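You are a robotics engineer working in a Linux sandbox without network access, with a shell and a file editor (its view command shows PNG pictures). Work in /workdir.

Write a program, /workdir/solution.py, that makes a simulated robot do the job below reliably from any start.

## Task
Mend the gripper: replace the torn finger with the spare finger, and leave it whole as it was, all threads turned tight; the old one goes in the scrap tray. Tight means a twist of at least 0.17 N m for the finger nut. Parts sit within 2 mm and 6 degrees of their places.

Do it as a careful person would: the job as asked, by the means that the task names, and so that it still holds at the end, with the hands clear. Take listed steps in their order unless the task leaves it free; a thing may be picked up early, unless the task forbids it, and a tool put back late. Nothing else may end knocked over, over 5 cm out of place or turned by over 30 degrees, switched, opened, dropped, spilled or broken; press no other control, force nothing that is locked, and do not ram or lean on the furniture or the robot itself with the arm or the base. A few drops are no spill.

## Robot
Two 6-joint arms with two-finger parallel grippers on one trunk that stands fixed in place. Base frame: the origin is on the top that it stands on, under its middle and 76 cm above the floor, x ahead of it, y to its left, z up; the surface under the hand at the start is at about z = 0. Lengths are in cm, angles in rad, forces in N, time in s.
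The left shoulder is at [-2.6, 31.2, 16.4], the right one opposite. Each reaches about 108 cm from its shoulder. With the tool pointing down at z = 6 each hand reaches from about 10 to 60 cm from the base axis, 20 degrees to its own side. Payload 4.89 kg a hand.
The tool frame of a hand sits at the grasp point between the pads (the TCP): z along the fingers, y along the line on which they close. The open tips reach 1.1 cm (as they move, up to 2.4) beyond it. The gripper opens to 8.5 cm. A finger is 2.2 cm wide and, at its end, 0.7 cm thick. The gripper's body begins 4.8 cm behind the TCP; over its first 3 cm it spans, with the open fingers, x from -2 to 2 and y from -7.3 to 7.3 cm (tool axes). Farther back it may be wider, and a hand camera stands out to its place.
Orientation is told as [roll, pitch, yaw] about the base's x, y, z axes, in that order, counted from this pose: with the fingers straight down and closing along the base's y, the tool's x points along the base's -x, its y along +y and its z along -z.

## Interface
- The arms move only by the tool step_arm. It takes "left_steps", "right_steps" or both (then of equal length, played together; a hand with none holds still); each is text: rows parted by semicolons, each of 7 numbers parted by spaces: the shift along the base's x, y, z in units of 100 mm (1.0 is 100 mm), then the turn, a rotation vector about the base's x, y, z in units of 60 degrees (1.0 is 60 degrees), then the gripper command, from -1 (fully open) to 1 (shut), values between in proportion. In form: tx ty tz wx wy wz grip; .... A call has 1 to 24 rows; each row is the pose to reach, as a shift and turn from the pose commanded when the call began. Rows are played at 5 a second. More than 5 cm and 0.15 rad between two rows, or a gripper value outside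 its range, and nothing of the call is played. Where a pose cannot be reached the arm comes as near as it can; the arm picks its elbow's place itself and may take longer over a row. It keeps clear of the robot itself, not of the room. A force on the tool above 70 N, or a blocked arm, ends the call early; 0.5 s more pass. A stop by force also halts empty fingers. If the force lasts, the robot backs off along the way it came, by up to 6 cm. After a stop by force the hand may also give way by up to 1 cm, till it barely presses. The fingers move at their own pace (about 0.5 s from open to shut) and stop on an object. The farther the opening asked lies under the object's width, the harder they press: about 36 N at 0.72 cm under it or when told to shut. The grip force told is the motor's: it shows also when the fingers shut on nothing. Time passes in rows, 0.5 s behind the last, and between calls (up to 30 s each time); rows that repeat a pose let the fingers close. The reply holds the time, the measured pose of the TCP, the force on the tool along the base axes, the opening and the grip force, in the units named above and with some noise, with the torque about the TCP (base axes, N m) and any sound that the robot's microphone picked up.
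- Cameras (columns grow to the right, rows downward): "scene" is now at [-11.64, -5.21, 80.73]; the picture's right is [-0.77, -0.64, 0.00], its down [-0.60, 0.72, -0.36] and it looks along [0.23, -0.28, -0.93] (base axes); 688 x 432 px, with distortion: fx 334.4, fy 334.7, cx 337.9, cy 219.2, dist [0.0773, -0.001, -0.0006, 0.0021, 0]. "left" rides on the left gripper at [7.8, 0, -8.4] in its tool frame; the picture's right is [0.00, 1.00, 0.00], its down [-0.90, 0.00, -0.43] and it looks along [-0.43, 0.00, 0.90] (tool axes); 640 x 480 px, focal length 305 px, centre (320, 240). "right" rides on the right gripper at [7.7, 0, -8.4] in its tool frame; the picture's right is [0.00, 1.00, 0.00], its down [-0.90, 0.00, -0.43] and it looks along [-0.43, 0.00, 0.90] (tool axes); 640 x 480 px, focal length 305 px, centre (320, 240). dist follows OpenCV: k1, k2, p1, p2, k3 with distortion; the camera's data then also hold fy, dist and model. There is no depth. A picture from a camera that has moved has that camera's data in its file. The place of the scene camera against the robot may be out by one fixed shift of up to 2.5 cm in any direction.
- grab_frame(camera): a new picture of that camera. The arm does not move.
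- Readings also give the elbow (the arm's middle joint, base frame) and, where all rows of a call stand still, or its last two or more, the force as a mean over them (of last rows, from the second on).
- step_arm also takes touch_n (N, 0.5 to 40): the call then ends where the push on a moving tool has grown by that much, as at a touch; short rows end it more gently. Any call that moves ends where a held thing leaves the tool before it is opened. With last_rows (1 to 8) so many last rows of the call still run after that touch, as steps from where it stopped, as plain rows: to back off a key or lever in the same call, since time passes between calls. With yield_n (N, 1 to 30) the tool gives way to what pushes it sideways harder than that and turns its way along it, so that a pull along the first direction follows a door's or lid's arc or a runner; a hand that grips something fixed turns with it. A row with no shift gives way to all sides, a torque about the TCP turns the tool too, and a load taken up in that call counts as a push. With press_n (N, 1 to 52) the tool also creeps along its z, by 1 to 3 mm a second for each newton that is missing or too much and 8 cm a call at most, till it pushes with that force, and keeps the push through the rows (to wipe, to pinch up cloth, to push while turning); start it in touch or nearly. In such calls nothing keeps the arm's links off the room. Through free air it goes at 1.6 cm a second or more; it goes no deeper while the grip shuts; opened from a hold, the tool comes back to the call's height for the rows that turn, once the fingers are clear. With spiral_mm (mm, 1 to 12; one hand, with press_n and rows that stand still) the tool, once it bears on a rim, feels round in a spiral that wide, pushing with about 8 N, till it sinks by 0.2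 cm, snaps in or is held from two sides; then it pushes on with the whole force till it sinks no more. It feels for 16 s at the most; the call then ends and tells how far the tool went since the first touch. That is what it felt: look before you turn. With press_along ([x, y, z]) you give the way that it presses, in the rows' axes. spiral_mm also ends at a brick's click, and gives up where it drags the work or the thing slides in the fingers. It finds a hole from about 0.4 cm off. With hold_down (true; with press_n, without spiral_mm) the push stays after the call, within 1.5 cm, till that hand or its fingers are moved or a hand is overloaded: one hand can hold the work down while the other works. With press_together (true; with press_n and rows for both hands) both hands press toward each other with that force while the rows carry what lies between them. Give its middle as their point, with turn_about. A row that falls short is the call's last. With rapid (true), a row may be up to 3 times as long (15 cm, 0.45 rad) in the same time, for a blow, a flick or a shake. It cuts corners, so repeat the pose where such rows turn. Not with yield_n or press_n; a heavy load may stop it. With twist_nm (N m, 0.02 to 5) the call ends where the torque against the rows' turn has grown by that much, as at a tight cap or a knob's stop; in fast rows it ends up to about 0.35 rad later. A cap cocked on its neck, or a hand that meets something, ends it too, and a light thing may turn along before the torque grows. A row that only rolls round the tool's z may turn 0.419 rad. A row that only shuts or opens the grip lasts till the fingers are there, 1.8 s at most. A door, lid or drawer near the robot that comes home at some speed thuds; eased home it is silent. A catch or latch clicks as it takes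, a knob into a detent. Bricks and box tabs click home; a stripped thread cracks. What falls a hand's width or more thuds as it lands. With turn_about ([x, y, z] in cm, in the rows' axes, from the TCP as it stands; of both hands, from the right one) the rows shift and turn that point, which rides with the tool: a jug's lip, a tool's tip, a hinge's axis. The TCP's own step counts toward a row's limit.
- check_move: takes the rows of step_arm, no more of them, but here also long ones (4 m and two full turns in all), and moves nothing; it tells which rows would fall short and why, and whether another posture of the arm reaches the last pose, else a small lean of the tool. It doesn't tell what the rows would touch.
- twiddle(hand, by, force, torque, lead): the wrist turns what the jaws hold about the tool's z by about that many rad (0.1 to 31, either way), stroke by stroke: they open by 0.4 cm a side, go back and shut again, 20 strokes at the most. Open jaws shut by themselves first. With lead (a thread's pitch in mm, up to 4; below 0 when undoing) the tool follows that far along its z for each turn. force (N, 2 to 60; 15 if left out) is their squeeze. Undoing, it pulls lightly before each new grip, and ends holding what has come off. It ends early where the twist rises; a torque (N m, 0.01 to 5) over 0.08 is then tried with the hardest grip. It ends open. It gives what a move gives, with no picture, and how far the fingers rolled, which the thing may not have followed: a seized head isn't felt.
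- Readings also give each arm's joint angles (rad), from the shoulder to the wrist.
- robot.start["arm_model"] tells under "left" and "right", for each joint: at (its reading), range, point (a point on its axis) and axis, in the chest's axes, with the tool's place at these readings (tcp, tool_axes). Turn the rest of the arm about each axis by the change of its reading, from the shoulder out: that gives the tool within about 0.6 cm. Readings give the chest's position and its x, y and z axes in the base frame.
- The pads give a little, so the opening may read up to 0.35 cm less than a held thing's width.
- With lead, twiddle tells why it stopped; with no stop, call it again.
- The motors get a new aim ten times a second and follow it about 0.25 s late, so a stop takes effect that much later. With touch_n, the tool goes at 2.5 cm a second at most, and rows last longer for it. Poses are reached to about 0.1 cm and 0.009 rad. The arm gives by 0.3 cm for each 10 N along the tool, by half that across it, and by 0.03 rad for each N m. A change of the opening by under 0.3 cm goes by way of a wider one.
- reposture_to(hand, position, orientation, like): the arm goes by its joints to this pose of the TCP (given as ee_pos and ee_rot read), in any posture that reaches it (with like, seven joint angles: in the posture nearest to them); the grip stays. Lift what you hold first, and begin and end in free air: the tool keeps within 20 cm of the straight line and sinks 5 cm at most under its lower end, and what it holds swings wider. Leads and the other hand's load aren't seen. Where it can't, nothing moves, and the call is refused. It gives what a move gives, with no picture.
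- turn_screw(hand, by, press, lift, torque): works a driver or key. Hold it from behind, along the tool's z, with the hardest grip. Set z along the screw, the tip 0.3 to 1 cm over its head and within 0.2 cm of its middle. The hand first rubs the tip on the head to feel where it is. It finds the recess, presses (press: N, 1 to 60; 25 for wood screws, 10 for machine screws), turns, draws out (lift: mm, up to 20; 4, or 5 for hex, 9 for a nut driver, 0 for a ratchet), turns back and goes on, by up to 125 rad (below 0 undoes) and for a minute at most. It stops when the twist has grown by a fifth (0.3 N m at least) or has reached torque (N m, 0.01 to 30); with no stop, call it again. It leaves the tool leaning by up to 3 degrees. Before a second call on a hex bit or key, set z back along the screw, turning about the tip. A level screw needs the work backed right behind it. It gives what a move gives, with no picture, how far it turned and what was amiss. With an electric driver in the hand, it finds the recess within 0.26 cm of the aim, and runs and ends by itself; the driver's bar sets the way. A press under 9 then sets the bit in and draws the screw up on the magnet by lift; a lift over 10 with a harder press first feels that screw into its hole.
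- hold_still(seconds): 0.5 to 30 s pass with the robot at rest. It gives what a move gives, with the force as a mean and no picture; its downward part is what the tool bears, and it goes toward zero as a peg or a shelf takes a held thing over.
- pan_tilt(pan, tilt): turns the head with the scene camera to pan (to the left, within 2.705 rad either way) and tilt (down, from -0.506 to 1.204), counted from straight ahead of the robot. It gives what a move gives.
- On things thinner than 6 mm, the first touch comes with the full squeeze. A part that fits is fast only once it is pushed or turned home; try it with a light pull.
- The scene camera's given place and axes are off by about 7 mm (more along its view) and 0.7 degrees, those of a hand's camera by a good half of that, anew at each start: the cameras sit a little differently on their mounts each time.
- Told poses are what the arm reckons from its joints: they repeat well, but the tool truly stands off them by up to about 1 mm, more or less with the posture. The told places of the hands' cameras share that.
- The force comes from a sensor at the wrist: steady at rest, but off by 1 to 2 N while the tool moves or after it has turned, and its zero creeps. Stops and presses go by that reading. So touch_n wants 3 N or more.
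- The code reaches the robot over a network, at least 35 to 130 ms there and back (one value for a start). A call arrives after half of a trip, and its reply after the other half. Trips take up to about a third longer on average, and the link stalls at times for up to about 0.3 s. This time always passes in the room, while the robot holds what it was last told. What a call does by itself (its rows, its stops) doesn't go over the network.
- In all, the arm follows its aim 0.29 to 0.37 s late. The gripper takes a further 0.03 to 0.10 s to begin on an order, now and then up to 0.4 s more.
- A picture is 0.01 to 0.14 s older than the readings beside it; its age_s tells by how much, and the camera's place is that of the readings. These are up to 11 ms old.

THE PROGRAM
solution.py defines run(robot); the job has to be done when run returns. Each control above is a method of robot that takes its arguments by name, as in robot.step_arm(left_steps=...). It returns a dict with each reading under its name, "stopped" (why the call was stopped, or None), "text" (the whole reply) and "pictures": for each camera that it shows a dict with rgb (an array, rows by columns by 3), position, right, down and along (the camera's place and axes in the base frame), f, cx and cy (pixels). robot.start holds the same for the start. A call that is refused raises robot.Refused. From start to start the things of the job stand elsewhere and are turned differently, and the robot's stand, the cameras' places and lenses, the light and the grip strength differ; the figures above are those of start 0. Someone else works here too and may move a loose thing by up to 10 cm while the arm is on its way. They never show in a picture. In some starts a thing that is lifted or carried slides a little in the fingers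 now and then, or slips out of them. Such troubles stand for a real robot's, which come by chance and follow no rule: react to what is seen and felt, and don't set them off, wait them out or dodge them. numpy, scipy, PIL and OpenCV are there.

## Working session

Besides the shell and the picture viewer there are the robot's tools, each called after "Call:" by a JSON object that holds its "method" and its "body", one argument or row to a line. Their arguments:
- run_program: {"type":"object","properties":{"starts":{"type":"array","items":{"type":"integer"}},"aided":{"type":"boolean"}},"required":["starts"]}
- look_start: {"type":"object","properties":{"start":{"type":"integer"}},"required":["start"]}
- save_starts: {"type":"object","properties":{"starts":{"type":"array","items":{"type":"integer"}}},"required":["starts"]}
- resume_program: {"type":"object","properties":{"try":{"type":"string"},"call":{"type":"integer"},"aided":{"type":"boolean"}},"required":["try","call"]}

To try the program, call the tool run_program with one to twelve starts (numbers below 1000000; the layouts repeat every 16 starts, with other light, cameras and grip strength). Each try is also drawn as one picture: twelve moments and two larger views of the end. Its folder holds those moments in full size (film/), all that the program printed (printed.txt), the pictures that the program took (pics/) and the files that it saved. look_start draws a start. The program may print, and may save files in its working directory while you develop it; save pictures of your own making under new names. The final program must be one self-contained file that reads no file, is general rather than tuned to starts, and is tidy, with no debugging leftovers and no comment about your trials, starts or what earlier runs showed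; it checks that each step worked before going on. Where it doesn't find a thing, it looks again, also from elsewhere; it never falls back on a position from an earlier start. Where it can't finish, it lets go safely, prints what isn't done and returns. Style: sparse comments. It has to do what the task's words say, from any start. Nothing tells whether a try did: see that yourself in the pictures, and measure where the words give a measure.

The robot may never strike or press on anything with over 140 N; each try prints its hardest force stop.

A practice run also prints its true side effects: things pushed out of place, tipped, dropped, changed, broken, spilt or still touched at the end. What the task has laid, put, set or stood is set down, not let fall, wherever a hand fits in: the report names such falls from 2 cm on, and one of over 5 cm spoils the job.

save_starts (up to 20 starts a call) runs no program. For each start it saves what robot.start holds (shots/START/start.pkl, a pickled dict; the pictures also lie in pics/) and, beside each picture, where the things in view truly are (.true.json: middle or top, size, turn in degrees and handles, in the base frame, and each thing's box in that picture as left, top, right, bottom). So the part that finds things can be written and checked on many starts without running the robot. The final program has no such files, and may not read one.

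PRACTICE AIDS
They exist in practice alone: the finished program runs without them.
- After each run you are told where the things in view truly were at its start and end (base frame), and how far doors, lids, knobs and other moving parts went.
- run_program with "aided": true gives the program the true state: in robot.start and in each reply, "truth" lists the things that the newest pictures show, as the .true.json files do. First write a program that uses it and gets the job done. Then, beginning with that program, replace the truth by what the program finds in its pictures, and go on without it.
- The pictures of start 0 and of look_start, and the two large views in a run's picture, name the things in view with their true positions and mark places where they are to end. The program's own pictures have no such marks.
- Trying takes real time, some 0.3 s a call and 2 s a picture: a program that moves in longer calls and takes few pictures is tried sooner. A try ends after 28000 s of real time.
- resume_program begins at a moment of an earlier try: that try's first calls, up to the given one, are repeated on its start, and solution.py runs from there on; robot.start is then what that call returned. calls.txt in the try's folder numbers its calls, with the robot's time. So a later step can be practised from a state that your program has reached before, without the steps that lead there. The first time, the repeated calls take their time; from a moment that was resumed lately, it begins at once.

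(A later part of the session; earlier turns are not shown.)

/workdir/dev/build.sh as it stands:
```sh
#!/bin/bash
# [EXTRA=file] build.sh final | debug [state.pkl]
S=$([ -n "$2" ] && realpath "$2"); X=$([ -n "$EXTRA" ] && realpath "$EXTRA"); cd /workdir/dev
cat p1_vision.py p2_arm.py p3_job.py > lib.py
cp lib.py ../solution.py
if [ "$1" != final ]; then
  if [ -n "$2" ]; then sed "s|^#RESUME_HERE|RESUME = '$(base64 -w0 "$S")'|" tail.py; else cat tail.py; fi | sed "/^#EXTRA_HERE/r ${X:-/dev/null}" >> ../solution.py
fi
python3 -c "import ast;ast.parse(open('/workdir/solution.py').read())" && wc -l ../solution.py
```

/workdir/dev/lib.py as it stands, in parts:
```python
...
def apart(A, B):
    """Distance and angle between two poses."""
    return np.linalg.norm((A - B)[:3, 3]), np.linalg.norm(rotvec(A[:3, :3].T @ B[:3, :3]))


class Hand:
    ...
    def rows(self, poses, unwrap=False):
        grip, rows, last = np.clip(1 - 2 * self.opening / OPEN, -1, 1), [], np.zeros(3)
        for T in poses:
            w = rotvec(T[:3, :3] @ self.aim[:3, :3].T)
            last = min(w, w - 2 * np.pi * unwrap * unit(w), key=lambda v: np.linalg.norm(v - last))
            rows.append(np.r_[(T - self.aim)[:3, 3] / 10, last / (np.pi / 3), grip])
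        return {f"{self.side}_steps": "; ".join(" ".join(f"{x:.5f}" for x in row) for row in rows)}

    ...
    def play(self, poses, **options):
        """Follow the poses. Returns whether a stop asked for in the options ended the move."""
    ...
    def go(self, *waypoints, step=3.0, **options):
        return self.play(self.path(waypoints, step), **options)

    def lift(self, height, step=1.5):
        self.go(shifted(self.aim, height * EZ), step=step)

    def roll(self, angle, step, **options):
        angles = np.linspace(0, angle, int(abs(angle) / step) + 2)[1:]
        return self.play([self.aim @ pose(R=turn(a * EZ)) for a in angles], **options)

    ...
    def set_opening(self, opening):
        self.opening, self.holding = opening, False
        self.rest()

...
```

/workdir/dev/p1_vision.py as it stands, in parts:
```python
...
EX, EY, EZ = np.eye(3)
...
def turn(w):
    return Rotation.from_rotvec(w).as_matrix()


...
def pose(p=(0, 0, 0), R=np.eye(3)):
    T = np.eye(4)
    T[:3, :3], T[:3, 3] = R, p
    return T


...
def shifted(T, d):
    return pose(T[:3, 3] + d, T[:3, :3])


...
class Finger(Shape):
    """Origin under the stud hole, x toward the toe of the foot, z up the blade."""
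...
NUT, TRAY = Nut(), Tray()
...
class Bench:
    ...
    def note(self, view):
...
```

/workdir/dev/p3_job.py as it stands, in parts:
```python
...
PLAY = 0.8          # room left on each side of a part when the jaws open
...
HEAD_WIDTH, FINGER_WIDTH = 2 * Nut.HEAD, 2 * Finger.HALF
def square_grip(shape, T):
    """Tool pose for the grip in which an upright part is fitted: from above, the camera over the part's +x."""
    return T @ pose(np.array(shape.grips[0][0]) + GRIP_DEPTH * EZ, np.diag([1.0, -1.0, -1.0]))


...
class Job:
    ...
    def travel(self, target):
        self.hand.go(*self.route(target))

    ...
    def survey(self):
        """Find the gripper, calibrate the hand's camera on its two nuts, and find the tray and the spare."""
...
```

Call:
{"method": "run_program", "body": {
  "starts": [4,5,7,12,3,6],
  "aided": true
}}

```text
start 4: the program ran to its end; ended at 675 s after 268 calls; force stops 0; side effects: none; picture: runs/016_start4/film.png
truly, at the start (base frame, cm): gripper finger middle [14.0, -12.0, 9.0], turned 90.0 degrees; finger nut middle [14.0, -9.9, 9.0], turned -90.0 degrees; finger nut middle [14.0, -22.1, 9.0], turned -90.0 degrees; torn finger middle [14.0, -20.1, 9.0], turned -90.0 degrees; scrap top [12.8, 2.5, 0.4], turned -90.0 degrees; yellow jar lid middle [51.1, -4.4, 8.5], turned -90.0 degrees; washer jar middle [51.1, -4.4, 4.8], turned -90.0 degrees; sticky note pad middle [41.0, 1.1, 0.9], turned -70.0 degrees; steel washer middle [51.1, -4.5, 1.5], turned -30.0 degrees; flux remover bottle middle [28.0, -53.0, 11.2], turned 110.0 degrees; yellow pencil middle [46.4, 2.4, 0.4], turned -92.0 degrees; driver bit middle [42.9, 5.1, 0.3], turned -88.0 degrees; small screwdriver middle [36.3,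 5.6, 0.7], turned -53.0 degrees; preheater dial middle [47.3, -50.5, 2.7], turned to 0.0 degrees (shut 0.0, open 180.0); steel washer middle [51.1, -4.5, 0.9], turned -70.0 degrees; eraser middle [25.0, -7.0, 0.6], turned -110.0 degrees
truly, at the end (base frame, cm): gripper finger middle [14.0, -12.0, 9.0], turned 90.0 degrees; spare finger middle [14.0, -20.1, 9.0], turned -90.0 degrees; finger nut middle [14.0, -9.9, 9.0], turned -105.0 degrees; finger nut middle [14.0, -22.1, 9.0], turned 159.0 degrees; torn finger middle [12.7, 2.6, 2.8], turned -89.0 degrees; scrap top [12.8, 2.5, 0.4], turned -90.0 degrees; eraser middle [25.0, -7.0, 0.6], turned -110.0 degrees; scrap tray middle [12.8, 2.5, 1.4], turned -90.0 degrees; marker pen middle [26.0, -20.0, 0.9], turned -78.0 degrees; sticky note pad middle [41.0, 1.1, 0.9], turned -70.0 degrees; sponge middle [27.0, -37.0, 1.6]; yellow sticky flag middle [32.4, 13.2, 0.0], turned 138.0 degrees; yellow pencil middle [46.4, 2.4, 0.4], turned -92.0 degrees; yellow jar lid middle [51.1, -4.4, 8.5], turned -90.0 degrees; circuit board middle [39.0, -34.0, 0.7], turned -84.0 degrees; washer jar middle [51.1, -4.4, 4.8], turned -90.0 degrees
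truly, parts that move: preheater dial turns from 0 (shut) to 180 (open) degrees: 0 at the start, 0 to 0 on the way, 0 at the end; flux remover bottle trigger turns from 0 (shut) to 20 (open) degrees: -0 at the start, -0 to -0 on the way, -0 at the end
!! set_down: Blocked there is no clear way for the arm
   check_load (0.7s): True in hand [-0.884 -0.005  2.867] pitch 31.6 -> [  6.6   -26.781   4.163] ya
   check_load (0.8s): True in hand [ 4.28  -0.007  4.616] pitch 3.4 -> [ 13.932 -21.91    9.604] yaw
!! fit_spare: Blocked the spare finger does not go onto the stud
!! fit_spare: Blocked the spare finger does not go onto the stud
   check_load (0.8s): True in hand [4.175 0.    4.702] pitch 3.4 -> [ 13.944 -21.936   7.414] yaw -8
!! fit_spare: Blocked the spare finger does not go onto the stud
## other nut True 2.27 (np.float64(0.02999999999999936), np.float64(0.26400753159894375))

start 5: the program ran to its end; ended at 583 s after 153 calls; force stops 0; side effects: none; picture: runs/016_start5/film.png
truly, at the start (base frame, cm): gripper finger middle [14.0, -6.9, 9.0], turned 90.0 degrees; spare finger middle [4.7, -13.3, 2.4], turned 27.0 degrees; finger nut middle [14.0, -4.9, 9.0], turned -90.0 degrees; finger nut middle [14.0, -17.1, 9.0], turned -90.0 degrees; torn finger middle [14.0, -15.1, 9.0], turned -90.0 degrees; scrap top [12.8, 7.5, 0.4], turned -90.0 degrees; yellow jar lid middle [51.2, 0.6, 8.5], turned -90.0 degrees; washer jar middle [51.2, 0.6, 4.8], turned -90.0 degrees; preheater dial middle [47.3, -45.5, 2.7], turned to 0.0 degrees (shut 0.0, open 180.0); flux remover bottle middle [28.0, -48.0, 11.2], turned 110.0 degrees; sticky note pad middle [41.0, 6.1, 0.9], turned -70.0 degrees; aa battery middle [45.0, -14.8, 0.7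], turned 0.0 degrees; steel washer middle [51.1, 0.5, 1.5], turned -30.0 degrees; pen pot middle [55.0, -17.0, 4.9], turned -90.0 degrees; aa battery middle [44.6, -18.2, 0.7], turned 5.0 degrees; eraser middle [25.0, -2.0, 0.6], turned -110.0 degrees
truly, at the end (base frame, cm): gripper finger middle [14.0, -6.9, 9.0], turned 90.0 degrees; spare finger middle [14.0, -15.0, 9.0], turned -90.0 degrees; finger nut middle [14.0, -4.9, 9.0], turned -104.0 degrees; finger nut middle [14.0, -17.1, 9.0], turned 56.0 degrees; torn finger middle [12.7, 7.5, 2.8], turned -90.0 degrees; scrap top [12.8, 7.5, 0.4], turned -90.0 degrees; eraser middle [25.0, -2.0, 0.6], turned -110.0 degrees; scrap tray middle [12.8, 7.5, 1.4], turned -90.0 degrees; marker pen middle [26.0, -15.0, 0.9], turned -78.0 degrees; sticky note pad middle [41.0, 6.1, 0.9], turned -70.0 degrees; sponge middle [27.0, -32.0, 1.6]; aa battery middle [44.6, -18.2, 0.7], turned 5.0 degrees; yellow pencil middle [46.4, 7.4, 0.4], turned -92.0 degrees; yellow jar lid middle [51.2, 0.6, 8.5], turned -90.0 degrees; aa battery middle [44.3, -21.2, 0.7], turned 10.0 degrees; circuit board middle [39.0, -29.0, 0.7], turned -84.0 degrees
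truly, parts that move: preheater dial turns from 0 (shut) to 180 (open) degrees: 0 at the start, 0 to 0 on the way, 0 at the end
   check_load (0.8s): True in hand [-3.248  0.001  7.306] pitch -13.2 -> [  4.354 -21.507   0.326] y
## other nut True 2.28 (np.float64(0.014142135623730649), np.float64(0.2500179055109696))

start 7: the program ran to its end; ended at 803 s after 362 calls; force stops 0; side effects: none; picture: runs/016_start7/film.png
truly, at the start (base frame, cm): gripper finger middle [14.0, -6.9, 9.0], turned 90.0 degrees; spare finger middle [17.2, -21.0, 2.4], turned 14.0 degrees; finger nut middle [14.0, -4.9, 9.0], turned -90.0 degrees; finger nut middle [14.0, -17.1, 9.0], turned -90.0 degrees; torn finger middle [14.0, -15.1, 9.0], turned -90.0 degrees; scrap top [12.8, 7.5, 0.4], turned -90.0 degrees; yellow jar lid middle [51.2, 0.6, 8.5], turned -90.0 degrees; washer jar middle [51.2, 0.6, 4.8], turned -90.0 degrees; parts bag middle [65.6, -9.8, 5.6]; coupler pack middle [58.3, -5.4, 2.0], turned -124.0 degrees; parts carton middle [65.2, -3.4, 4.6], turned -124.0 degrees; parts bag middle [69.3, -0.7, 4.2]; steel washer middle [51.1, 0.5, 1.5], turned -30.0 degrees; belt pack middle [64.1, 3.3, 2.0], turned -123.0 degrees; pen pot middle [55.0, -17.0, 4.9], turned -90.0 degrees; pulley pack middle [66.0, -10.5, 2.8], turned -123.0 degrees
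truly, at the end (base frame, cm): gripper finger middle [14.0, -6.9, 9.0], turned 90.0 degrees; spare finger middle [14.0, -15.0, 9.0], turned -90.0 degrees; finger nut middle [14.0, -4.9, 9.0], turned -103.0 degrees; finger nut middle [14.0, -17.1, 9.0], turned -85.0 degrees; torn finger middle [12.8, 7.4, 2.8], turned -112.0 degrees; scrap top [12.8, 7.5, 0.4], turned -90.0 degrees; eraser middle [25.0, -2.0, 0.6], turned -110.0 degrees; scrap tray middle [12.8, 7.5, 1.4], turned -90.0 degrees; marker pen middle [26.0, -15.0, 0.9], turned -78.0 degrees; sticky note pad middle [41.0, 6.1, 0.9], turned -70.0 degrees; sponge middle [27.0, -32.0, 1.6]; aa battery middle [44.6, -18.2, 0.7], turned 5.0 degrees; yellow pencil middle [46.4, 7.4, 0.4], turned -92.0 degrees; yellow jar lid middle [51.2, 0.6, 8.5], turned -90.0 degrees; aa battery middle [44.3, -21.2, 0.7], turned 10.0 degrees; circuit board middle [39.0, -29.0, 0.7], turned -84.0 degrees
truly, parts that move: charger minus contact slides from 0 (shut) to 2 (open) mm: -0 at the start, -0 to -0 on the way, -0 at the end; preheater dial turns from 0 (shut) to 180 (open) degrees: 0 at the start, 0 to 0 on the way, 0 at the end; charger plus contact slides from 0 (shut) to 2 (open) mm: -0 at the start, -0 to -0 on the way, -0 at the end
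!! set_down: Slipped the part slipped out of the fingers
   check_load (0.7s): True in hand [-2.675  4.324  5.394] pitch 40.5 -> [  6.822 -17.122   2.513] ya
!! hover: Slipped the part slipped out of the fingers
   check_load (0.8s): True in hand [4.227 0.003 4.701] pitch 2.7 -> [ 13.968 -16.871   9.492] yaw -9
!! set_down: Slipped the part slipped out of the fingers
!! set_down: Slipped the part slipped out of the fingers
!! grip: Blocked there is no clear way for the arm
   check_load (0.6s): True in hand [-1.859 -0.     4.189] pitch 41.1 -> [  4.331 -16.592   3.329] ya
## other nut True 2.28 (np.float64(0.009999999999999787), np.float64(0.23400850781824226))

start 12: the program ran to its end; ended at 543 s after 145 calls; force stops 0; side effects: none; picture: runs/016_start12/film.png
truly, at the start (base frame, cm): gripper finger middle [14.0, -6.9, 9.0], turned 90.0 degrees; spare finger middle [-1.3, -14.4, 2.4], turned 158.0 degrees; finger nut middle [14.0, -4.9, 9.0], turned -90.0 degrees; finger nut middle [14.0, -17.1, 9.0], turned -90.0 degrees; torn finger middle [14.0, -15.1, 9.0], turned -90.0 degrees; scrap top [12.8, 7.5, 0.4], turned -90.0 degrees; yellow jar lid middle [51.2, 0.6, 8.5], turned -90.0 degrees; washer jar middle [51.2, 0.6, 4.8], turned -90.0 degrees; pen pot middle [55.0, -17.0, 4.9], turned -90.0 degrees; flux remover bottle middle [28.0, -48.0, 11.2], turned 110.0 degrees; aa battery middle [45.0, -14.8, 0.7], turned 0.0 degrees; steel washer middle [51.1, 0.5, 1.5], turned -30.0 degrees; coupler pack middle [58.3, -5.4, 2.0], turned -124.0 degrees; steel washer middle [51.1, 0.6, 1.2], turned -50.0 degrees; parts bag middle [65.6, -9.8, 5.6]; steel washer middle [51.1, 0.5, 0.9], turned -70.0 degrees
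truly, at the end (base frame, cm): gripper finger middle [14.0, -6.9, 9.0], turned 90.0 degrees; spare finger middle [14.0, -15.0, 9.0], turned -90.0 degrees; finger nut middle [14.0, -4.9, 9.0], turned -104.0 degrees; finger nut middle [14.0, -17.1, 9.0], turned 6.0 degrees; torn finger middle [12.9, 7.5, 2.8], turned -90.0 degrees; scrap top [12.8, 7.5, 0.4], turned -90.0 degrees; eraser middle [25.0, -2.0, 0.6], turned -110.0 degrees; scrap tray middle [12.8, 7.5, 1.4], turned -90.0 degrees; marker pen middle [26.0, -15.0, 0.9], turned -78.0 degrees; sticky note pad middle [41.0, 6.1, 0.9], turned -70.0 degrees; sponge middle [27.0, -32.0, 1.6]; aa battery middle [44.6, -18.2, 0.7], turned 5.0 degrees; yellow pencil middle [46.4, 7.4, 0.4], turned -92.0 degrees; yellow jar lid middle [51.2, 0.6, 8.5], turned -90.0 degrees; aa battery middle [44.3, -21.2, 0.7], turned 10.0 degrees; circuit board middle [39.0, -29.0, 0.7], turned -84.0 degrees
   check_load (0.8s): True in hand [-0.08  -0.02   3.744] pitch -0.5 -> [ 14.022 -17.027  11.446] ya
## other nut True 2.29 (np.float64(0.014142135623730649), np.float64(0.26001720951271357))

start 3: the program ran to its end; ended at 531 s after 128 calls; force stops 0; side effects: none; picture: runs/016_start3/film.png
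truly, at the start (base frame, cm): gripper finger middle [14.0, -7.0, 9.0], turned 90.0 degrees; spare finger middle [12.2, -25.5, 2.4], turned 82.0 degrees; finger nut middle [14.0, -4.9, 9.0], turned -90.0 degrees; finger nut middle [14.0, -17.1, 9.0], turned -90.0 degrees; torn finger middle [14.0, -15.1, 9.0], turned -90.0 degrees; scrap top [12.8, 7.5, 0.4], turned -90.0 degrees; flux remover bottle middle [28.0, -48.0, 11.2], turned 110.0 degrees; yellow jar lid middle [51.2, 0.6, 8.5], turned -90.0 degrees; preheater dial middle [47.3, -45.5, 2.7], turned to 0.0 degrees (shut 0.0, open 180.0); circuit board middle [39.0, -40.0, 0.7], turned -94.0 degrees; washer jar middle [51.2, 0.6, 4.8], turned -90.0 degrees; aa battery middle [45.0, -14.8, 0.7], turned 0.0 degrees; sponge middle [27.0, -32.0, 1.6]; aa battery middle [44.6, -18.2, 0.7], turned 5.0 degrees; pen pot middle [55.0, -17.0, 4.9], turned -90.0 degrees; circuit board middle [39.0, -29.0, 0.7], turned -84.0 degrees
truly, at the end (base frame, cm): gripper finger middle [14.0, -7.0, 9.0], turned 90.0 degrees; spare finger middle [14.0, -15.1, 9.0], turned -90.0 degrees; finger nut middle [14.0, -4.9, 9.0], turned -103.0 degrees; finger nut middle [14.0, -17.1, 9.0], turned 50.0 degrees; torn finger middle [12.8, 7.5, 2.8], turned -90.0 degrees; scrap top [12.8, 7.5, 0.4], turned -90.0 degrees; eraser middle [25.0, -2.0, 0.6], turned -110.0 degrees; scrap tray middle [12.8, 7.5, 1.4], turned -90.0 degrees; marker pen middle [26.0, -15.0, 0.9], turned -78.0 degrees; sticky note pad middle [41.0, 6.1, 0.9], turned -70.0 degrees; sponge middle [27.0, -32.0, 1.6]; yellow pencil middle [46.4, 7.4, 0.4], turned -92.0 degrees; yellow jar lid middle [51.2, 0.6, 8.5], turned -90.0 degrees; aa battery middle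 [44.2, -21.2, 0.7], turned 10.0 degrees; circuit board middle [39.0, -29.0, 0.7], turned -84.0 degrees; washer jar middle [51.2, 0.6, 4.8], turned -90.0 degrees
truly, parts that move: preheater dial turns from 0 (shut) to 180 (open) degrees: 0 at the start, 0 to 0 on the way, 0 at the end
!! grip: Blocked the nut is no longer in its place
## other nut True 2.28 (np.float64(0.0), np.float64(0.23200000000000018))

start 6: the program ran to its end; ended at 545 s after 138 calls; force stops 0; side effects: none; picture: runs/016_start6/film.png
truly, at the start (base frame, cm): gripper finger middle [14.0, -6.9, 9.0], turned 90.0 degrees; spare finger middle [13.1, -22.4, 2.4], turned -172.0 degrees; finger nut middle [14.0, -4.9, 9.0], turned -90.0 degrees; finger nut middle [14.0, -17.1, 9.0], turned -90.0 degrees; torn finger middle [14.0, -15.1, 9.0], turned -90.0 degrees; scrap top [12.8, 7.5, 0.4], turned -90.0 degrees; yellow jar lid middle [51.2, 0.6, 8.5], turned -90.0 degrees; parts bag middle [65.6, -9.8, 5.6]; washer jar middle [51.2, 0.6, 4.8], turned -90.0 degrees; coupler pack middle [58.3, -5.4, 2.0], turned -124.0 degrees; flux remover bottle middle [28.0, -48.0, 11.2], turned 110.0 degrees; parts carton middle [65.2, -3.4, 4.6], turned -124.0 degrees; pen pot middle [55.0, -17.0, 4.9], turned -90.0 degrees; parts bag middle [69.3, -0.7, 4.2]; steel washer middle [51.1, 0.5, 1.5], turned -30.0 degrees; pulley pack middle [66.0, -10.5, 2.8], turned -123.0 degrees
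truly, at the end (base frame, cm): gripper finger middle [14.0, -6.9, 9.0], turned 90.0 degrees; spare finger middle [14.0, -15.0, 9.0], turned -90.0 degrees; finger nut middle [14.0, -4.9, 9.0], turned -103.0 degrees; finger nut middle [14.0, -17.1, 9.0], turned 48.0 degrees; torn finger middle [12.8, 7.5, 2.8], turned -90.0 degrees; scrap top [12.8, 7.5, 0.4], turned -90.0 degrees; eraser middle [25.0, -2.0, 0.6], turned -110.0 degrees; scrap tray middle [12.8, 7.5, 1.4], turned -90.0 degrees; marker pen middle [26.0, -15.0, 0.9], turned -78.0 degrees; sticky note pad middle [41.0, 6.1, 0.9], turned -70.0 degrees; sponge middle [27.0, -32.0, 1.6]; yellow pencil middle [46.4, 7.4, 0.4], turned -92.0 degrees; yellow jar lid middle [51.2, 0.6, 8.5], turned -90.0 degrees; aa battery middle [44.3, -21.2, 0.7], turned 10.0 degrees; circuit board middle [39.0, -29.0, 0.7], turned -84.0 degrees; washer jar middle [51.2, 0.6, 4.8], turned -90.0 degrees
## other nut True 2.28 (np.float64(0.014142135623730649), np.float64(0.23301454435986965))
```

```bash
cd /workdir; tail -12 runs/016_start3/log.txt | cut -c1-200; ls runs/016_start3/*.pkl; cat > dev/extra_curve.py <<'E'
def _work2(job):
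    job.todo = ['a']*4; job.survey(); hand = job.hand
    for name, seat, sign in (('other', job.sound, 1), ('own', job.seat, -1)):
        tool = square_grip(NUT, shifted(seat, Finger.FOOT * EZ)); hand.opening = HEAD_WIDTH + 2 * PLAY
        job.travel(shifted(tool, 4.2 * EZ)); hand.go(tool, step=0.5, touch_n=5); hand.set_opening(0); a = hand.tool
        out = []
        for k in range(26):
            if k: hand.play([hand.aim @ pose(R=turn(sign * (0.012 if k < 8 else 0.04) * EZ))] * 2)
            r = hand.robot.hold_still(seconds=0.5)
            out.append(f"{sign*apart(a, hand.tool)[1]:.3f}:{r['left_moment'][2]:.2f}")
            if abs(r['left_moment'][2]) > 0.36: break
        print('##', name, ' '.join(out[:13])); print('##', ' '.join(out[13:]))
        hand.set_opening(HEAD_WIDTH + 2 * PLAY); hand.lift(6)
Job.work = _work2
E
EXTRA=dev/extra_curve.py dev/build.sh debug $(ls runs/016_start3/state_2?.pkl | head -1)
```

```text
[119] pic nut [14.0, -17.1, 9.0] 50.0 0
   refit nut 0.87 [ 13.992 -17.119   9.018] -90 0
   spot_on_stud (0.2s): [ 13.998 -17.129   7.419] yaw -90.1 lean 0.0
[120] 508.4 step l [14.01, -12.84, 23.22] [0.0, -0.002, 1.569] gap 3.88 F [-1.9, -1.9, 0.5] M [0.15, -0.14, 0.02]  
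[122] 513.9 step l [14.02, -5.81, 15.98] [-0.003, 0.004, -1.194] gap 3.88 F [-0.7, 0.1, -0.3] M [0.0, -0.12, 0.01]  
[123] 515.4 step l [14.01, -4.91, 14.99] [0.0, 0.002, -1.573] gap 3.88 F [-0.1, 0.3, -0.2] M [-0.02, -0.04, 0.0]  
[124] 518.2 step l [14.0, -4.92, 10.86] [0.0, 0.002, -1.573] gap 3.88 F [0.1, 0.8, 0.2] M [-0.11, 0.04, 0.02] 5  
[125] 520.1 step l [14.01, -4.91, 10.88] [0.0, 0.002, -1.573] gap 2.28 F [0.56, 0.98, 0.7] M [-0.07, 0.02, 0.01]  
[126] 526.9 step l [14.01, -4.91, 10.88] [0.0, 0.002, -1.805] gap 2.28 F [0.7, -0.4, 0.4] M [0.04, 0.03, -0.16] 0.2 stopped in row 21 (left hand): the torque grew by the amount asked 
## other nut True 2.28 (np.float64(0.0), np.float64(0.23200000000000018))
[127] 528.9 step l [14.01, -4.92, 10.88] [0.0, 0.002, -1.805] gap 3.93 F [0.31, 0.18, 0.14] M [-0.04, 0.04, 0.01]  
[128] 531.0 step l [14.01, -4.88, 18.88] [0.0, 0.002, -1.805] gap 3.93 F [0.4, -0.4, -0.7] M [0.07, 0.05, -0.02]  
runs/016_start3/state_22.pkl
runs/016_start3/state_41.pkl
runs/016_start3/state_61.pkl
runs/016_start3/state_85.pkl
runs/016_start3/state_93.pkl
1535 ../solution.py
```

Call:
{"method": "resume_program", "body": {
  "try": "016_start3",
  "call": 22,
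  "aided": true
}}

```text
start 3: the program ran to its end; ended at 167 s after 93 calls; force stops 0; side effects: none; picture: runs/017_start3/film.png
truly, at the start (base frame, cm): gripper finger middle [14.0, -7.0, 9.0], turned 90.0 degrees; spare finger middle [12.2, -25.5, 2.4], turned 82.0 degrees; finger nut middle [14.0, -4.9, 9.0], turned -90.0 degrees; finger nut middle [14.0, -17.1, 9.0], turned -90.0 degrees; torn finger middle [14.0, -15.1, 9.0], turned -90.0 degrees; scrap top [12.8, 7.5, 0.4], turned -90.0 degrees; flux remover bottle middle [28.0, -48.0, 11.2], turned 110.0 degrees; yellow jar lid middle [51.2, 0.6, 8.5], turned -90.0 degrees; preheater dial middle [47.3, -45.5, 2.7], turned to 0.0 degrees (shut 0.0, open 180.0); circuit board middle [39.0, -40.0, 0.7], turned -94.0 degrees; washer jar middle [51.2, 0.6, 4.8], turned -90.0 degrees; aa battery middle [45.0, -14.8, 0.7], turned 0.0 degrees; sponge middle [27.0, -32.0, 1.6]; aa battery middle [44.6, -18.2, 0.7], turned 5.0 degrees; pen pot middle [55.0, -17.0, 4.9], turned -90.0 degrees; circuit board middle [39.0, -29.0, 0.7], turned -84.0 degrees
truly, at the end (base frame, cm): gripper finger middle [14.0, -7.0, 9.0], turned 90.0 degrees; spare finger middle [12.2, -25.5, 2.4], turned 82.0 degrees; finger nut middle [14.0, -4.9, 9.0], turned -123.0 degrees; finger nut middle [14.0, -17.1, 9.0], turned -74.0 degrees; torn finger middle [14.0, -15.1, 9.0], turned -90.0 degrees; scrap top [12.8, 7.5, 0.4], turned -90.0 degrees; marker pen middle [26.0, -15.0, 0.9], turned -78.0 degrees; eraser middle [25.0, -2.0, 0.6], turned -110.0 degrees; sponge middle [27.0, -32.0, 1.6]; scrap tray middle [12.8, 7.5, 1.4], turned -90.0 degrees; flux remover bottle middle [28.0, -48.0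, 11.2], turned 110.0 degrees; aa battery middle [44.2, -21.2, 0.7], turned 10.0 degrees; sticky note pad middle [41.0, 6.1, 0.9], turned -70.0 degrees; small screwdriver middle [36.3, 10.6, 0.7], turned -53.0 degrees; pen pot middle [55.0, -17.0, 4.9], turned -90.0 degrees; yellow sticky flag middle [32.4, 18.2, 0.0], turned 138.0 degrees
truly, parts that move: preheater dial turns from 0 (shut) to 180 (open) degrees: 0 at the start, 0 to 0 on the way, 0 at the end
## other 0.000:0.02 0.016:0.06 0.023:0.07 0.033:0.06 0.051:0.06 0.058:0.06 0.075:0.06 0.082:0.07 0.125:0.10 0.164:0.07 0.203:0.10 0.239:0.09 0.281:0.09
## 0.323:0.16 0.361:0.14 0.402:0.09 0.438:0.11 0.478:0.21 0.520:0.10 0.559:0.06 0.602:0.10 0.637:0.12 0.679:0.14 0.719:0.07 0.756:0.21 0.796:0.18
!! recover: Blocked the left arm stopped short (stopped in row 4 (left hand): the held thing left the tool; the commande
Stopped: the left arm stopped short (out of reach). Not done: a, a, a, a.
```

```bash
cd /workdir; cut -c1-170 runs/017_start3/log.txt | sed 's/gap/g/; s/ l \[/ [/' | awk 'NR<=14 || NR>40' | head -75
```

```text
[24] 45.9 step [14.03, -5.84, 15.01] [-0.005, -0.002, -1.197] g 3.88 F [0.3, 1.2, 0.0] M [-0.12, -0.02, -0.02]  
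[25] 47.4 step [14.02, -4.88, 15.04] [-0.005, -0.004, -1.569] g 3.88 F [0.9, 1.2, -0.1] M [-0.1, 0.03, -0.04]  
[26] 50.2 step [14.0, -4.88, 10.84] [-0.005, -0.002, -1.569] g 3.88 F [-0.6, 0.2, 0.6] M [-0.01, -0.07, 0.02] 5  
[27] 52.1 step [14.01, -4.88, 10.86] [0.0, -0.004, -1.569] g 2.28 F [0.56, 0.31, 1.18] M [0.02, 0.06, 0.01]  
[28] 53.2 hold [14.01, -4.88, 10.86] [0.0, -0.004, -1.569] g 2.28 F [0.92, 0.27, 1.27] M [-0.02, 0.01, 0.02] 0.5  
[29] 54.5 step [14.01, -4.88, 10.86] [0.0, -0.003, -1.585] g 2.28 F [-0.31, 0.15, 0.63] M [-0.03, -0.09, 0.08]  
[30] 55.6 hold [14.01, -4.88, 10.86] [0.0, -0.003, -1.585] g 2.28 F [-0.58, 0.09, 0.65] M [-0.03, -0.07, 0.06] 0.5  
[31] 56.9 step [14.01, -4.88, 10.86] [0.0, -0.004, -1.592] g 2.28 F [-0.43, 0.03, 0.8] M [0.02, -0.06, 0.08]  
[32] 58.0 hold [14.01, -4.88, 10.86] [0.0, -0.004, -1.593] g 2.28 F [-0.42, -0.04, 0.81] M [0.04, -0.01, 0.07] 0.5  
[33] 59.4 step [14.01, -4.88, 10.86] [0.0, -0.003, -1.602] g 2.28 F [-0.4, 0.29, 0.95] M [0.0, -0.04, 0.08]  
[34] 60.4 hold [14.01, -4.88, 10.86] [0.0, -0.004, -1.604] g 2.28 F [-0.36, 0.41, 1.02] M [-0.06, -0.04, 0.06] 0.5  
[35] 61.7 step [14.01, -4.88, 10.86] [0.0, -0.004, -1.62] g 2.28 F [-0.68, 0.37, 0.82] M [-0.05, -0.05, 0.07]  
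[36] 62.8 hold [14.01, -4.88, 10.86] [0.0, -0.004, -1.62] g 2.28 F [-0.66, 0.42, 0.65] M [-0.04, -0.08, 0.06] 0.5  
[37] 64.2 step [14.01, -4.88, 10.86] [0.0, -0.003, -1.627] g 2.28 F [-0.8, 0.42, 0.64] M [-0.01, -0.1, 0.08]  
[64] 96.6 hold [14.02, -4.88, 10.85] [0.002, -0.002, -2.094] g 2.28 F [-0.6, 1.09, 0.27] M [-0.11, 0.06, 0.1] 0.5  
[65] 97.9 step [14.02, -4.88, 10.85] [0.002, -0.002, -2.128] g 2.28 F [-0.74, 0.97, 0.4] M [-0.08, -0.16, 0.23]  
[66] 99.0 hold [14.02, -4.88, 10.85] [0.002, -0.002, -2.131] g 2.28 F [-0.53, 0.73, 0.49] M [-0.07, -0.25, 0.06] 0.5  
[67] 100.3 step [14.02, -4.88, 10.85] [0.002, -0.002, -2.171] g 2.24 F [-0.27, 0.88, 0.38] M [-0.18, -0.14, 0.17]  
[68] 101.4 hold [14.02, -4.88, 10.85] [0.002, -0.002, -2.175] g 2.24 F [-0.42, 0.93, 0.55] M [-0.14, 0.07, 0.1] 0.5  
[69] 102.8 step [14.02, -4.88, 10.85] [0.002, -0.002, -2.206] g 2.24 F [-0.62, 0.76, 0.28] M [-0.04, 0.11, 0.21]  
[70] 103.8 hold [14.02, -4.88, 10.85] [0.004, -0.002, -2.21] g 2.24 F [-0.89, 0.68, 0.76] M [-0.07, 0.11, 0.12] 0.5  
[71] 105.2 step [14.02, -4.87, 10.85] [0.002, -0.002, -2.248] g 2.24 F [-0.94, 0.66, 0.81] M [-0.14, -0.16, 0.22]  
[72] 106.2 hold [14.02, -4.87, 10.85] [0.004, -0.001, -2.251] g 2.24 F [-0.72, 0.94, 0.8] M [-0.1, 0.09, 0.14] 0.5  
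[73] 107.6 step [14.02, -4.87, 10.85] [0.002, -0.002, -2.288] g 2.24 F [-0.52, 0.94, 0.57] M [0.03, -0.16, 0.23]  
[74] 108.6 hold [14.02, -4.87, 10.85] [0.002, -0.002, -2.293] g 2.24 F [-0.36, 0.86, 0.74] M [-0.14, -0.15, 0.07] 0.5  
[75] 110.0 step [14.02, -4.87, 10.85] [0.004, -0.002, -2.325] g 2.24 F [-0.84, 1.15, 0.28] M [0.0, 0.05, 0.36]  
[76] 111.3 hold [14.02, -4.87, 10.84] [0.004, -0.002, -2.328] g 2.24 F [-0.63, 0.99, -0.02] M [-0.03, 0.06, 0.21] 0.5  
[77] 112.6 step [14.02, -4.87, 10.84] [0.003, -0.002, -2.365] g 2.24 F [-0.59, 0.89, 0.37] M [-0.18, 0.05, 0.33]  
[78] 113.7 hold [14.03, -4.87, 10.84] [0.002, -0.002, -2.369] g 2.24 F [-0.04, 0.74, 0.93] M [-0.14, 0.01, 0.18] 0.5  
## other 0.000:0.02 0.016:0.06 0.023:0.07 0.033:0.06 0.051:0.06 0.058:0.06 0.075:0.06 0.082:0.07 0.125:0.10 0.164:0.07 0.203:0.10 0.239:0.09 0.281:0.09
## 0.323:0.16 0.361:0.14 0.402:0.09 0.438:0.11 0.478:0.21 0.520:0.10 0.559:0.06 0.602:0.10 0.637:0.12 0.679:0.14 0.719:0.07 0.756:0.21 0.796:0.18
[79] 115.6 step [14.03, -4.87, 10.84] [0.002, -0.002, -2.377] g 3.88 F [0.1, 0.95, 0.18] M [-0.12, 0.01, 0.02]  
[80] 117.6 step [14.02, -4.83, 16.79] [0.002, -0.002, -2.377] g 3.88 F [-0.2, 1.1, 0.0] M [-0.14, -0.02, -0.01]  
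[82] 123.1 step [14.06, -13.56, 15.49] [0.002, 0.002, 0.426] g 3.88 F [-2.0, -1.0, 0.7] M [0.04, -0.17, 0.04]  
[83] 125.8 step [13.96, -17.14, 14.96] [0.0, -0.003, 1.572] g 3.88 F [-2.0, -1.4, 1.0] M [0.04, -0.12, 0.07]  
[84] 128.6 step [13.99, -17.18, 10.82] [0.0, -0.003, 1.572] g 3.88 F [0.2, -0.4, 0.2] M [0.04, 0.03, 0.01] 5  
[85] 130.5 step [14.02, -17.18, 10.85] [-0.002, -0.003, 1.572] g 2.28 F [1.41, -0.69, 0.57] M [0.1, 0.02, 0.0]  
[86] 131.6 hold [14.02, -17.18, 10.85] [-0.002, -0.003, 1.572] g 2.28 F [1.89, -0.85, 0.76] M [0.12, 0.0, 0.0] 0.5  
[87] 132.9 step [14.02, -17.18, 10.85] [-0.002, -0.003, 1.579] g 2.28 F [1.03, -0.97, 0.09] M [0.13, 0.01, -0.06]  
[88] 134.0 hold [14.02, -17.18, 10.85] [-0.002, -0.003, 1.581] g 2.28 F [0.47, -0.89, -0.1] M [0.13, 0.06, -0.04] 0.5  
[89] 135.4 step [14.02, -17.18, 10.85] [-0.002, -0.003, 1.589] g 2.28 F [0.49, -0.57, 0.07] M [0.09, 0.1, -0.04]  
[90] 136.4 hold [14.02, -17.18, 10.85] [-0.002, -0.003, 1.589] g 2.28 F [0.48, -0.52, -0.02] M [0.13, 0.06, -0.04] 0.5  
[91] 137.8 step [14.02, -17.18, 10.85] [-0.002, -0.003, 1.606] g 2.28 F [0.17, -0.51, -0.14] M [0.08, -0.01, -0.04]  
[92] 138.8 hold [14.02, -17.18, 10.85] [-0.002, -0.003, 1.606] g 2.28 F [0.09, -0.45, -0.23] M [0.07, 0.01, -0.04] 0.5  
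[93] 140.2 step [14.03, -17.18, 10.85] [-0.002, -0.003, 1.613] g 2.28 F [0.05, -0.58, 0.17] M [0.11, -0.03, -0.05]  
[94] 141.2 hold [14.03, -17.18, 10.85] [-0.002, -0.003, 1.614] g 2.28 F [0.01, -0.66, 0.25] M [0.08, 0.06, -0.04] 0.5  
[95] 142.6 step [14.03, -17.18, 10.85] [-0.002, -0.004, 1.63] g 2.28 F [0.2, -0.56, 0.19] M [0.09, 0.05, -0.05]  
[96] 143.7 hold [14.03, -17.18, 10.85] [-0.002, -0.004, 1.632] g 2.28 F [0.21, -0.62, 0.15] M [0.07, 0.03, -0.04] 0.5  
[97] 145.0 step [14.03, -17.18, 10.85] [-0.002, -0.004, 1.639] g 2.28 F [0.1, -0.69, 0.18] M [0.13, -0.01, -0.04]  
[98] 146.1 hold [14.03, -17.18, 10.85] [-0.002, -0.004, 1.639] g 2.28 F [-0.01, -0.66, 0.22] M [0.13, -0.04, -0.04] 0.5  
[99] 147.4 step [14.03, -17.18, 10.85] [-0.002, -0.003, 1.656] g 2.28 F [0.08, -0.89, 0.05] M [0.12, -0.05, -0.03]  
[100] 148.5 hold [14.03, -17.18, 10.85] [-0.002, -0.003, 1.656] g 2.28 F [0.04, -0.94, 0.01] M [0.12, -0.02, -0.02] 0.5  
[101] 149.8 step [14.03, -17.18, 10.85] [-0.002, -0.003, 1.691] g 2.28 F [0.25, -0.78, 0.1] M [0.08, 0.01, -0.03]  
[102] 150.9 hold [14.03, -17.18, 10.85] [-0.002, -0.003, 1.691] g 2.28 F [0.32, -0.66, 0.08] M [0.09, 0.03, -0.02] 0.5  
[103] 152.2 step [14.04, -17.18, 10.85] [-0.002, -0.004, 1.735] g 2.28 F [0.39, -0.47, 0.15] M [0.08, 0.05, -0.04]  
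[104] 153.3 hold [14.04, -17.18, 10.85] [-0.002, -0.004, 1.735] g 2.28 F [0.43, -0.55, 0.14] M [0.09, 0.05, -0.03] 0.5  
[105] 154.6 step [14.04, -17.18, 10.85] [-0.002, -0.004, 1.775] g 2.28 F [0.05, -0.71, 0.08] M [0.06, -0.01, -0.04]  
[106] 155.7 hold [14.04, -17.18, 10.85] [-0.002, -0.004, 1.775] g 2.28 F [-0.09, -0.68, 0.12] M [0.09, -0.02, -0.03] 0.5  
[107] 157.0 step [14.04, -17.18, 10.85] [-0.002, -0.004, 1.808] g 2.28 F [0.22, -0.39, 0.28] M [0.06, 0.04, -0.02]  
[108] 158.1 hold [14.04, -17.18, 10.85] [-0.002, -0.004, 1.808] g 2.28 F [0.37, -0.43, 0.23] M [0.09, 0.07, -0.01] 0.5  
[109] 159.4 step [14.07, -17.19, 10.87] [-0.002, -0.004, 1.85] g 2.28 F [0.37, -0.43, 0.0] M [0.08, 0.05, -0.04]  
[110] 160.5 hold [14.07, -17.19, 10.87] [-0.002, -0.004, 1.85] g 2.28 F [0.4, -0.44, -0.03] M [0.07, 0.04, -0.04] 0.5  
[111] 161.8 step [14.08, -17.18, 10.87] [0.003, 0.0, 1.857] g 2.28 F [-3.92, -3.63, 0.02] M [0.2, -0.22, -0.04]  
[112] 162.9 hold [14.07, -17.18, 10.87] [0.003, 0.0, 1.857] g 2.28 F [-5.96, -3.62, 0.14] M [0.15, -0.08, 0.03] 0.5  
[113] 164.2 step [14.08, -17.18, 10.86] [0.009, 0.0, 1.862] g 2.28 F [-10.75, -7.75, 0.03] M [0.07, -0.2, -0.01]  
== recover
[114] 166.0 step [14.51, -16.95, 15.0] [0.011, 0.0, 1.864] g 0.0 F [0.6, -0.9, -0.4] M [0.11, 0.1, -0.03] stopped in row 4 (left hand): the held thing left the tool 
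!! recover: Blocked the left arm stopped short (stopped in row 4 (left hand): the held thing left the tool; the commanded pose is now the measured one)
[115] 167.3 step [14.49, -16.97, 20.01] [0.009, 0.0, 1.864] g 0.0 F [0.2, -1.1, -0.6] M [0.14, 0.06, -0.04]  
Stopped: the left arm stopped short (out of reach). Not done: a, a, a, a.
```

```bash
cd /workdir; grep -E '^\[(3[7-9]|[4-6][0-9])\]' runs/017_start3/log.txt | sed -E 's/.*(step|hold) l \[[^]]*\] \[[^,]*, [^,]*, ([^]]*)\] gap ([0-9.]*) F.* M \[[^,]*, [^,]*, ([^]]*)\].*/\1 \2 \3 \4/' | paste - - - - ; grep -h -A3 'twid' runs/016_start{3,6,12}/log.txt | grep -E 'twid|0.22' | cut -c1-230
cat > dev/extra_curve.py <<'E'
def _work2(job):
    job.todo = ['a']*4; job.survey(); hand = job.hand
    tool = square_grip(NUT, shifted(job.sound, Finger.FOOT * EZ)); hand.opening = HEAD_WIDTH + 2 * PLAY
    job.travel(shifted(tool, 4.2 * EZ)); hand.go(tool, step=0.5, touch_n=5)
    for t in (0.08, 0.12, 0.15, 0.18, 0.2, 0.22, 0.22, 0.24, 0.26, 0.26, 0.3, 0.3):
        hand.set_opening(0); a = hand.tool
        r = hand.roll(0.3, 0.013, twist_nm=t); turned_ = apart(a, hand.tool)[1]; gap = hand.gap
        hand.set_opening(HEAD_WIDTH + 2 * PLAY)
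        tr = [x['yaw'] for x in hand.robot.grab_frame(camera='left')['truth'] if x['name'] == 'finger nut' and x['centre'][1] > job.centre[1]]
        print('##', t, r, f'{turned_:.3f}', gap, tr)
    hand.lift(6)
Job.work = _work2
E
EXTRA=dev/extra_curve.py dev/build.sh debug runs/016_start3/state_22.pkl
```

```text
step -1.627 2.28 0.08	hold -1.627 2.28 0.06	step -1.644 2.28 0.1	hold -1.644 2.28 0.06
step -1.651 2.28 0.09	hold -1.651 2.28 0.07	step -1.694 2.28 0.12	hold -1.694 2.28 0.1
step -1.733 2.28 0.12	hold -1.735 2.28 0.07	step -1.772 2.28 0.15	hold -1.773 2.28 0.1
step -1.808 2.28 0.12	hold -1.81 2.28 0.09	step -1.85 2.28 0.13	hold -1.852 2.28 0.09
step -1.892 2.28 0.11	hold -1.896 2.28 0.16	step -1.93 2.28 0.21	hold -1.934 2.28 0.14
step -1.971 2.28 0.23	hold -1.974 2.28 0.09	step -2.007 2.28 0.26	hold -2.012 2.28 0.11
step -2.047 2.28 0.33	hold -2.052 2.28 0.21	step -2.089 2.28 0.26	hold -2.094 2.28 0.1
step -2.128 2.28 0.23	hold -2.131 2.28 0.06	step -2.171 2.24 0.17	hold -2.175 2.24 0.1
step -2.206 2.24 0.21			
[28] 121.2 twid l [14.05, -17.1, 10.99] [0.014, 0.0, 1.384] gap 3.28 F [-0.17, -0.24, 0.22] M [0.04, -0.04, 0.0] left -31 20 0.5 -1.0  
[29] 184.1 twid l [14.02, -17.1, 11.22] [0.007, 0.005, 1.367] gap 3.32 F [0.09, -0.38, 0.03] M [0.01, -0.03, -0.01] left -31 20 0.5 -1.0  
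[30] 244.1 twid l [14.01, -17.09, 11.97] [0.007, 0.002, 1.363] gap 2.28 F [-0.5, -0.9, -0.8] M [0.12, -0.09, -0.01] left -31 20 0.5 -1.0 it has come off its thread and is still held 
[111] 418.4 twid l [14.01, -17.06, 11.27] [-0.003, -0.014, 2.506] gap 3.28 F [0.05, -0.14, -0.41] M [0.02, 0.01, 0.01] left 31 15 0.26 1.0  
[112] 494.0 twid l [14.04, -17.09, 10.97] [0.003, 0.025, -0.965] gap 3.28 F [0.16, -0.61, -0.28] M [0.04, 0.06, 0.03] left 31 15 0.26 1.0 the twist at the wrist rose to the torque asked for 
[114] 497.5 step l [14.04, -17.09, 10.99] [0.002, 0.026, -0.972] gap 2.24 F [1.0, 1.0, 0.2] M [-0.1, 0.03, -0.06] 0.22 stopped in row 3 (left hand): the torque grew by the amount asked 
[115] 499.4 step l [14.04, -17.09, 10.98] [0.002, 0.026, -0.97] gap 3.88 F [-0.22, 0.13, -0.17] M [-0.02, -0.05, 0.01]  
[27] 120.4 twid l [13.99, -17.0, 11.11] [-0.009, -0.011, 1.391] gap 3.44 F [0.19, -0.26, -1.16] M [-0.02, -0.01, 0.0] left -31 20 0.5 -1.0  
[28] 192.4 twid l [13.99, -17.1, 11.34] [0.009, -0.018, 1.388] gap 3.44 F [0.37, 0.25, -1.16] M [-0.02, 0.03, 0.0] left -31 20 0.5 -1.0  
[29] 235.9 twid l [14.02, -17.17, 11.94] [0.016, -0.021, 1.391] gap 2.28 F [0.0, 0.0, -0.7] M [-0.01, 0.0, -0.01] left -31 20 0.5 -1.0 it has come off its thread and is still held 
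[119] 422.0 twid l [13.97, -17.1, 11.18] [-0.009, 0.0, 2.501] gap 3.44 F [-0.5, -0.8, -1.53] M [0.08, -0.06, -0.01] left 31 15 0.26 1.0  
[120] 481.6 twid l [13.98, -17.11, 11.04] [0.0, 0.012, 2.507] gap 3.44 F [-0.65, 0.02, -1.37] M [0.01, -0.06, -0.02] left 31 15 0.26 1.0  
[121] 506.0 twid l [14.0, -17.11, 10.99] [0.01, -0.002, -2.253] gap 3.44 F [-0.45, 0.77, -0.76] M [-0.12, -0.11, -0.02] left 31 15 0.26 1.0 the twist at the wrist rose to the torque asked for 
[123] 509.0 step l [14.0, -17.11, 11.0] [0.009, -0.002, -2.262] gap 2.28 F [-0.8, -0.4, -0.3] M [0.06, -0.14, -0.19] 0.22 stopped in row 3 (left hand): the torque grew by the amount asked 
[27] 120.9 twid l [14.02, -17.06, 11.19] [0.009, 0.007, 1.393] gap 3.29 F [0.05, -0.01, -0.17] M [0.03, -0.03, 0.01] left -31 20 0.5 -1.0  
[28] 194.3 twid l [13.99, -17.13, 11.49] [-0.017, 0.012, 1.386] gap 3.29 F [0.41, -0.3, 0.01] M [0.03, 0.05, -0.01] left -31 20 0.5 -1.0  
[29] 239.0 twid l [13.93, -17.11, 12.18] [-0.012, 0.009, 1.384] gap 2.29 F [0.1, -0.4, -0.3] M [0.05, 0.0, -0.01] left -31 20 0.5 -1.0 it has come off its thread and is still held 
[127] 427.6 twid l [14.02, -17.13, 11.24] [0.007, 0.016, 2.506] gap 3.29 F [-0.21, -0.07, -0.69] M [0.0, -0.02, -0.02] left 31 15 0.26 1.0  
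[128] 503.4 twid l [14.0, -17.11, 10.92] [0.007, -0.017, -2.168] gap 3.4 F [-0.11, -0.52, -0.92] M [0.06, -0.03, 0.0] left 31 15 0.26 1.0 the twist at the wrist rose to the torque asked for 
[130] 506.3 step l [14.01, -17.11, 10.94] [0.005, -0.018, -2.173] gap 2.29 F [0.3, 0.1, 0.1] M [-0.01, 0.02, -0.09] 0.22 stopped in row 3 (left hand): the torque grew by the amount asked 
1533 ../solution.py
```

Call:
{"method": "resume_program", "body": {
  "try": "016_start3",
  "call": 22,
  "aided": true
}}

```text
start 3: the program ran to its end; ended at 125 s after 53 calls; force stops 0; side effects: none; picture: runs/018_start3/film.png
truly, at the start (base frame, cm): gripper finger middle [14.0, -7.0, 9.0], turned 90.0 degrees; spare finger middle [12.2, -25.5, 2.4], turned 82.0 degrees; finger nut middle [14.0, -4.9, 9.0], turned -90.0 degrees; finger nut middle [14.0, -17.1, 9.0], turned -90.0 degrees; torn finger middle [14.0, -15.1, 9.0], turned -90.0 degrees; scrap top [12.8, 7.5, 0.4], turned -90.0 degrees; flux remover bottle middle [28.0, -48.0, 11.2], turned 110.0 degrees; yellow jar lid middle [51.2, 0.6, 8.5], turned -90.0 degrees; preheater dial middle [47.3, -45.5, 2.7], turned to 0.0 degrees (shut 0.0, open 180.0); circuit board middle [39.0, -40.0, 0.7], turned -94.0 degrees; washer jar middle [51.2, 0.6, 4.8], turned -90.0 degrees; aa battery middle [45.0, -14.8, 0.7], turned 0.0 degrees; sponge middle [27.0, -32.0, 1.6]; aa battery middle [44.6, -18.2, 0.7], turned 5.0 degrees; pen pot middle [55.0, -17.0, 4.9], turned -90.0 degrees; circuit board middle [39.0, -29.0, 0.7], turned -84.0 degrees
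truly, at the end (base frame, cm): gripper finger middle [14.0, -7.0, 9.0], turned 90.0 degrees; spare finger middle [12.2, -25.5, 2.4], turned 82.0 degrees; finger nut middle [14.0, -4.9, 9.0], turned -117.0 degrees; finger nut middle [14.0, -17.1, 9.0], turned -90.0 degrees; torn finger middle [14.0, -15.1, 9.0], turned -90.0 degrees; scrap top [12.8, 7.5, 0.4], turned -90.0 degrees; eraser middle [25.0, -2.0, 0.6], turned -110.0 degrees; scrap tray middle [12.8, 7.5, 1.4], turned -90.0 degrees; marker pen middle [26.0, -15.0, 0.9], turned -78.0 degrees; sticky note pad middle [41.0, 6.1, 0.9], turned -70.0 degrees; sponge middle [27.0, -32.0, 1.6]; aa battery middle [44.6, -18.2, 0.7], turned 5.0 degrees; yellow pencil middle [46.4, 7.4, 0.4], turned -92.0 degrees; aa battery middle [44.2, -21.2, 0.7], turned 10.0 degrees; yellow jar lid middle [51.2, 0.6, 8.5], turned -90.0 degrees; circuit board middle [39.0, -29.0, 0.7], turned -84.0 degrees
truly, parts that move: preheater dial turns from 0 (shut) to 180 (open) degrees: 0 at the start, 0 to 0 on the way, 0 at the end
## 0.08 True 0.014 2.28 [-91.0]
## 0.12 True 0.122 2.28 [-98.0]
## 0.15 True 0.017 2.28 [-98.0]
## 0.18 True 0.037 2.28 [-101.0]
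## 0.2 True 0.066 2.28 [-104.0]
## 0.22 True 0.019 2.28 [-105.0]
## 0.22 True 0.015 2.28 [-106.0]
## 0.24 True 0.164 2.28 [-115.0]
## 0.26 True 0.009 2.28 [-115.0]
## 0.26 True 0.012 2.28 [-116.0]
## 0.3 True 0.010 2.28 [-116.0]
## 0.3 True 0.012 2.28 [-117.0]
```

```bash
cd /workdir; cat > dev/extra_curve.py <<'E'
def _work2(job):
    job.todo = ['a']*4; job.survey(); hand = job.hand
    tool = square_grip(NUT, shifted(job.sound, Finger.FOOT * EZ)); hand.opening = HEAD_WIDTH + 2 * PLAY
    job.travel(shifted(tool, 4.2 * EZ)); hand.go(tool, step=0.5, touch_n=5)
    for sign in [1] * 8 + [-1] * 5:
        hand.set_opening(0); out = []
        for k in range(6):
            T = hand.aim @ pose(R=turn(sign * 0.03 * EZ))
            r = hand.robot.step_arm(**hand.rows([T])); hand.note(r, T); out.append(f"{r['left_moment'][2]:.2f}")
        gap = hand.gap; g = r['left_grasp_force']
        hand.opening = HEAD_WIDTH + 2 * PLAY; r = hand.robot.step_arm(**hand.rows([hand.aim] * 4)); hand.note(r, hand.aim)
        tr = [x['yaw'] for x in hand.robot.grab_frame(camera='left')['truth'] if x['name'] == 'finger nut' and x['centre'][1] > job.centre[1]]
        print('##', sign, *out, 'zero', r['left_moment'][2], gap, g, tr)
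    hand.lift(6)
Job.work = _work2
E
EXTRA=dev/extra_curve.py dev/build.sh debug runs/016_start3/state_22.pkl
```

```text
1536 ../solution.py
```

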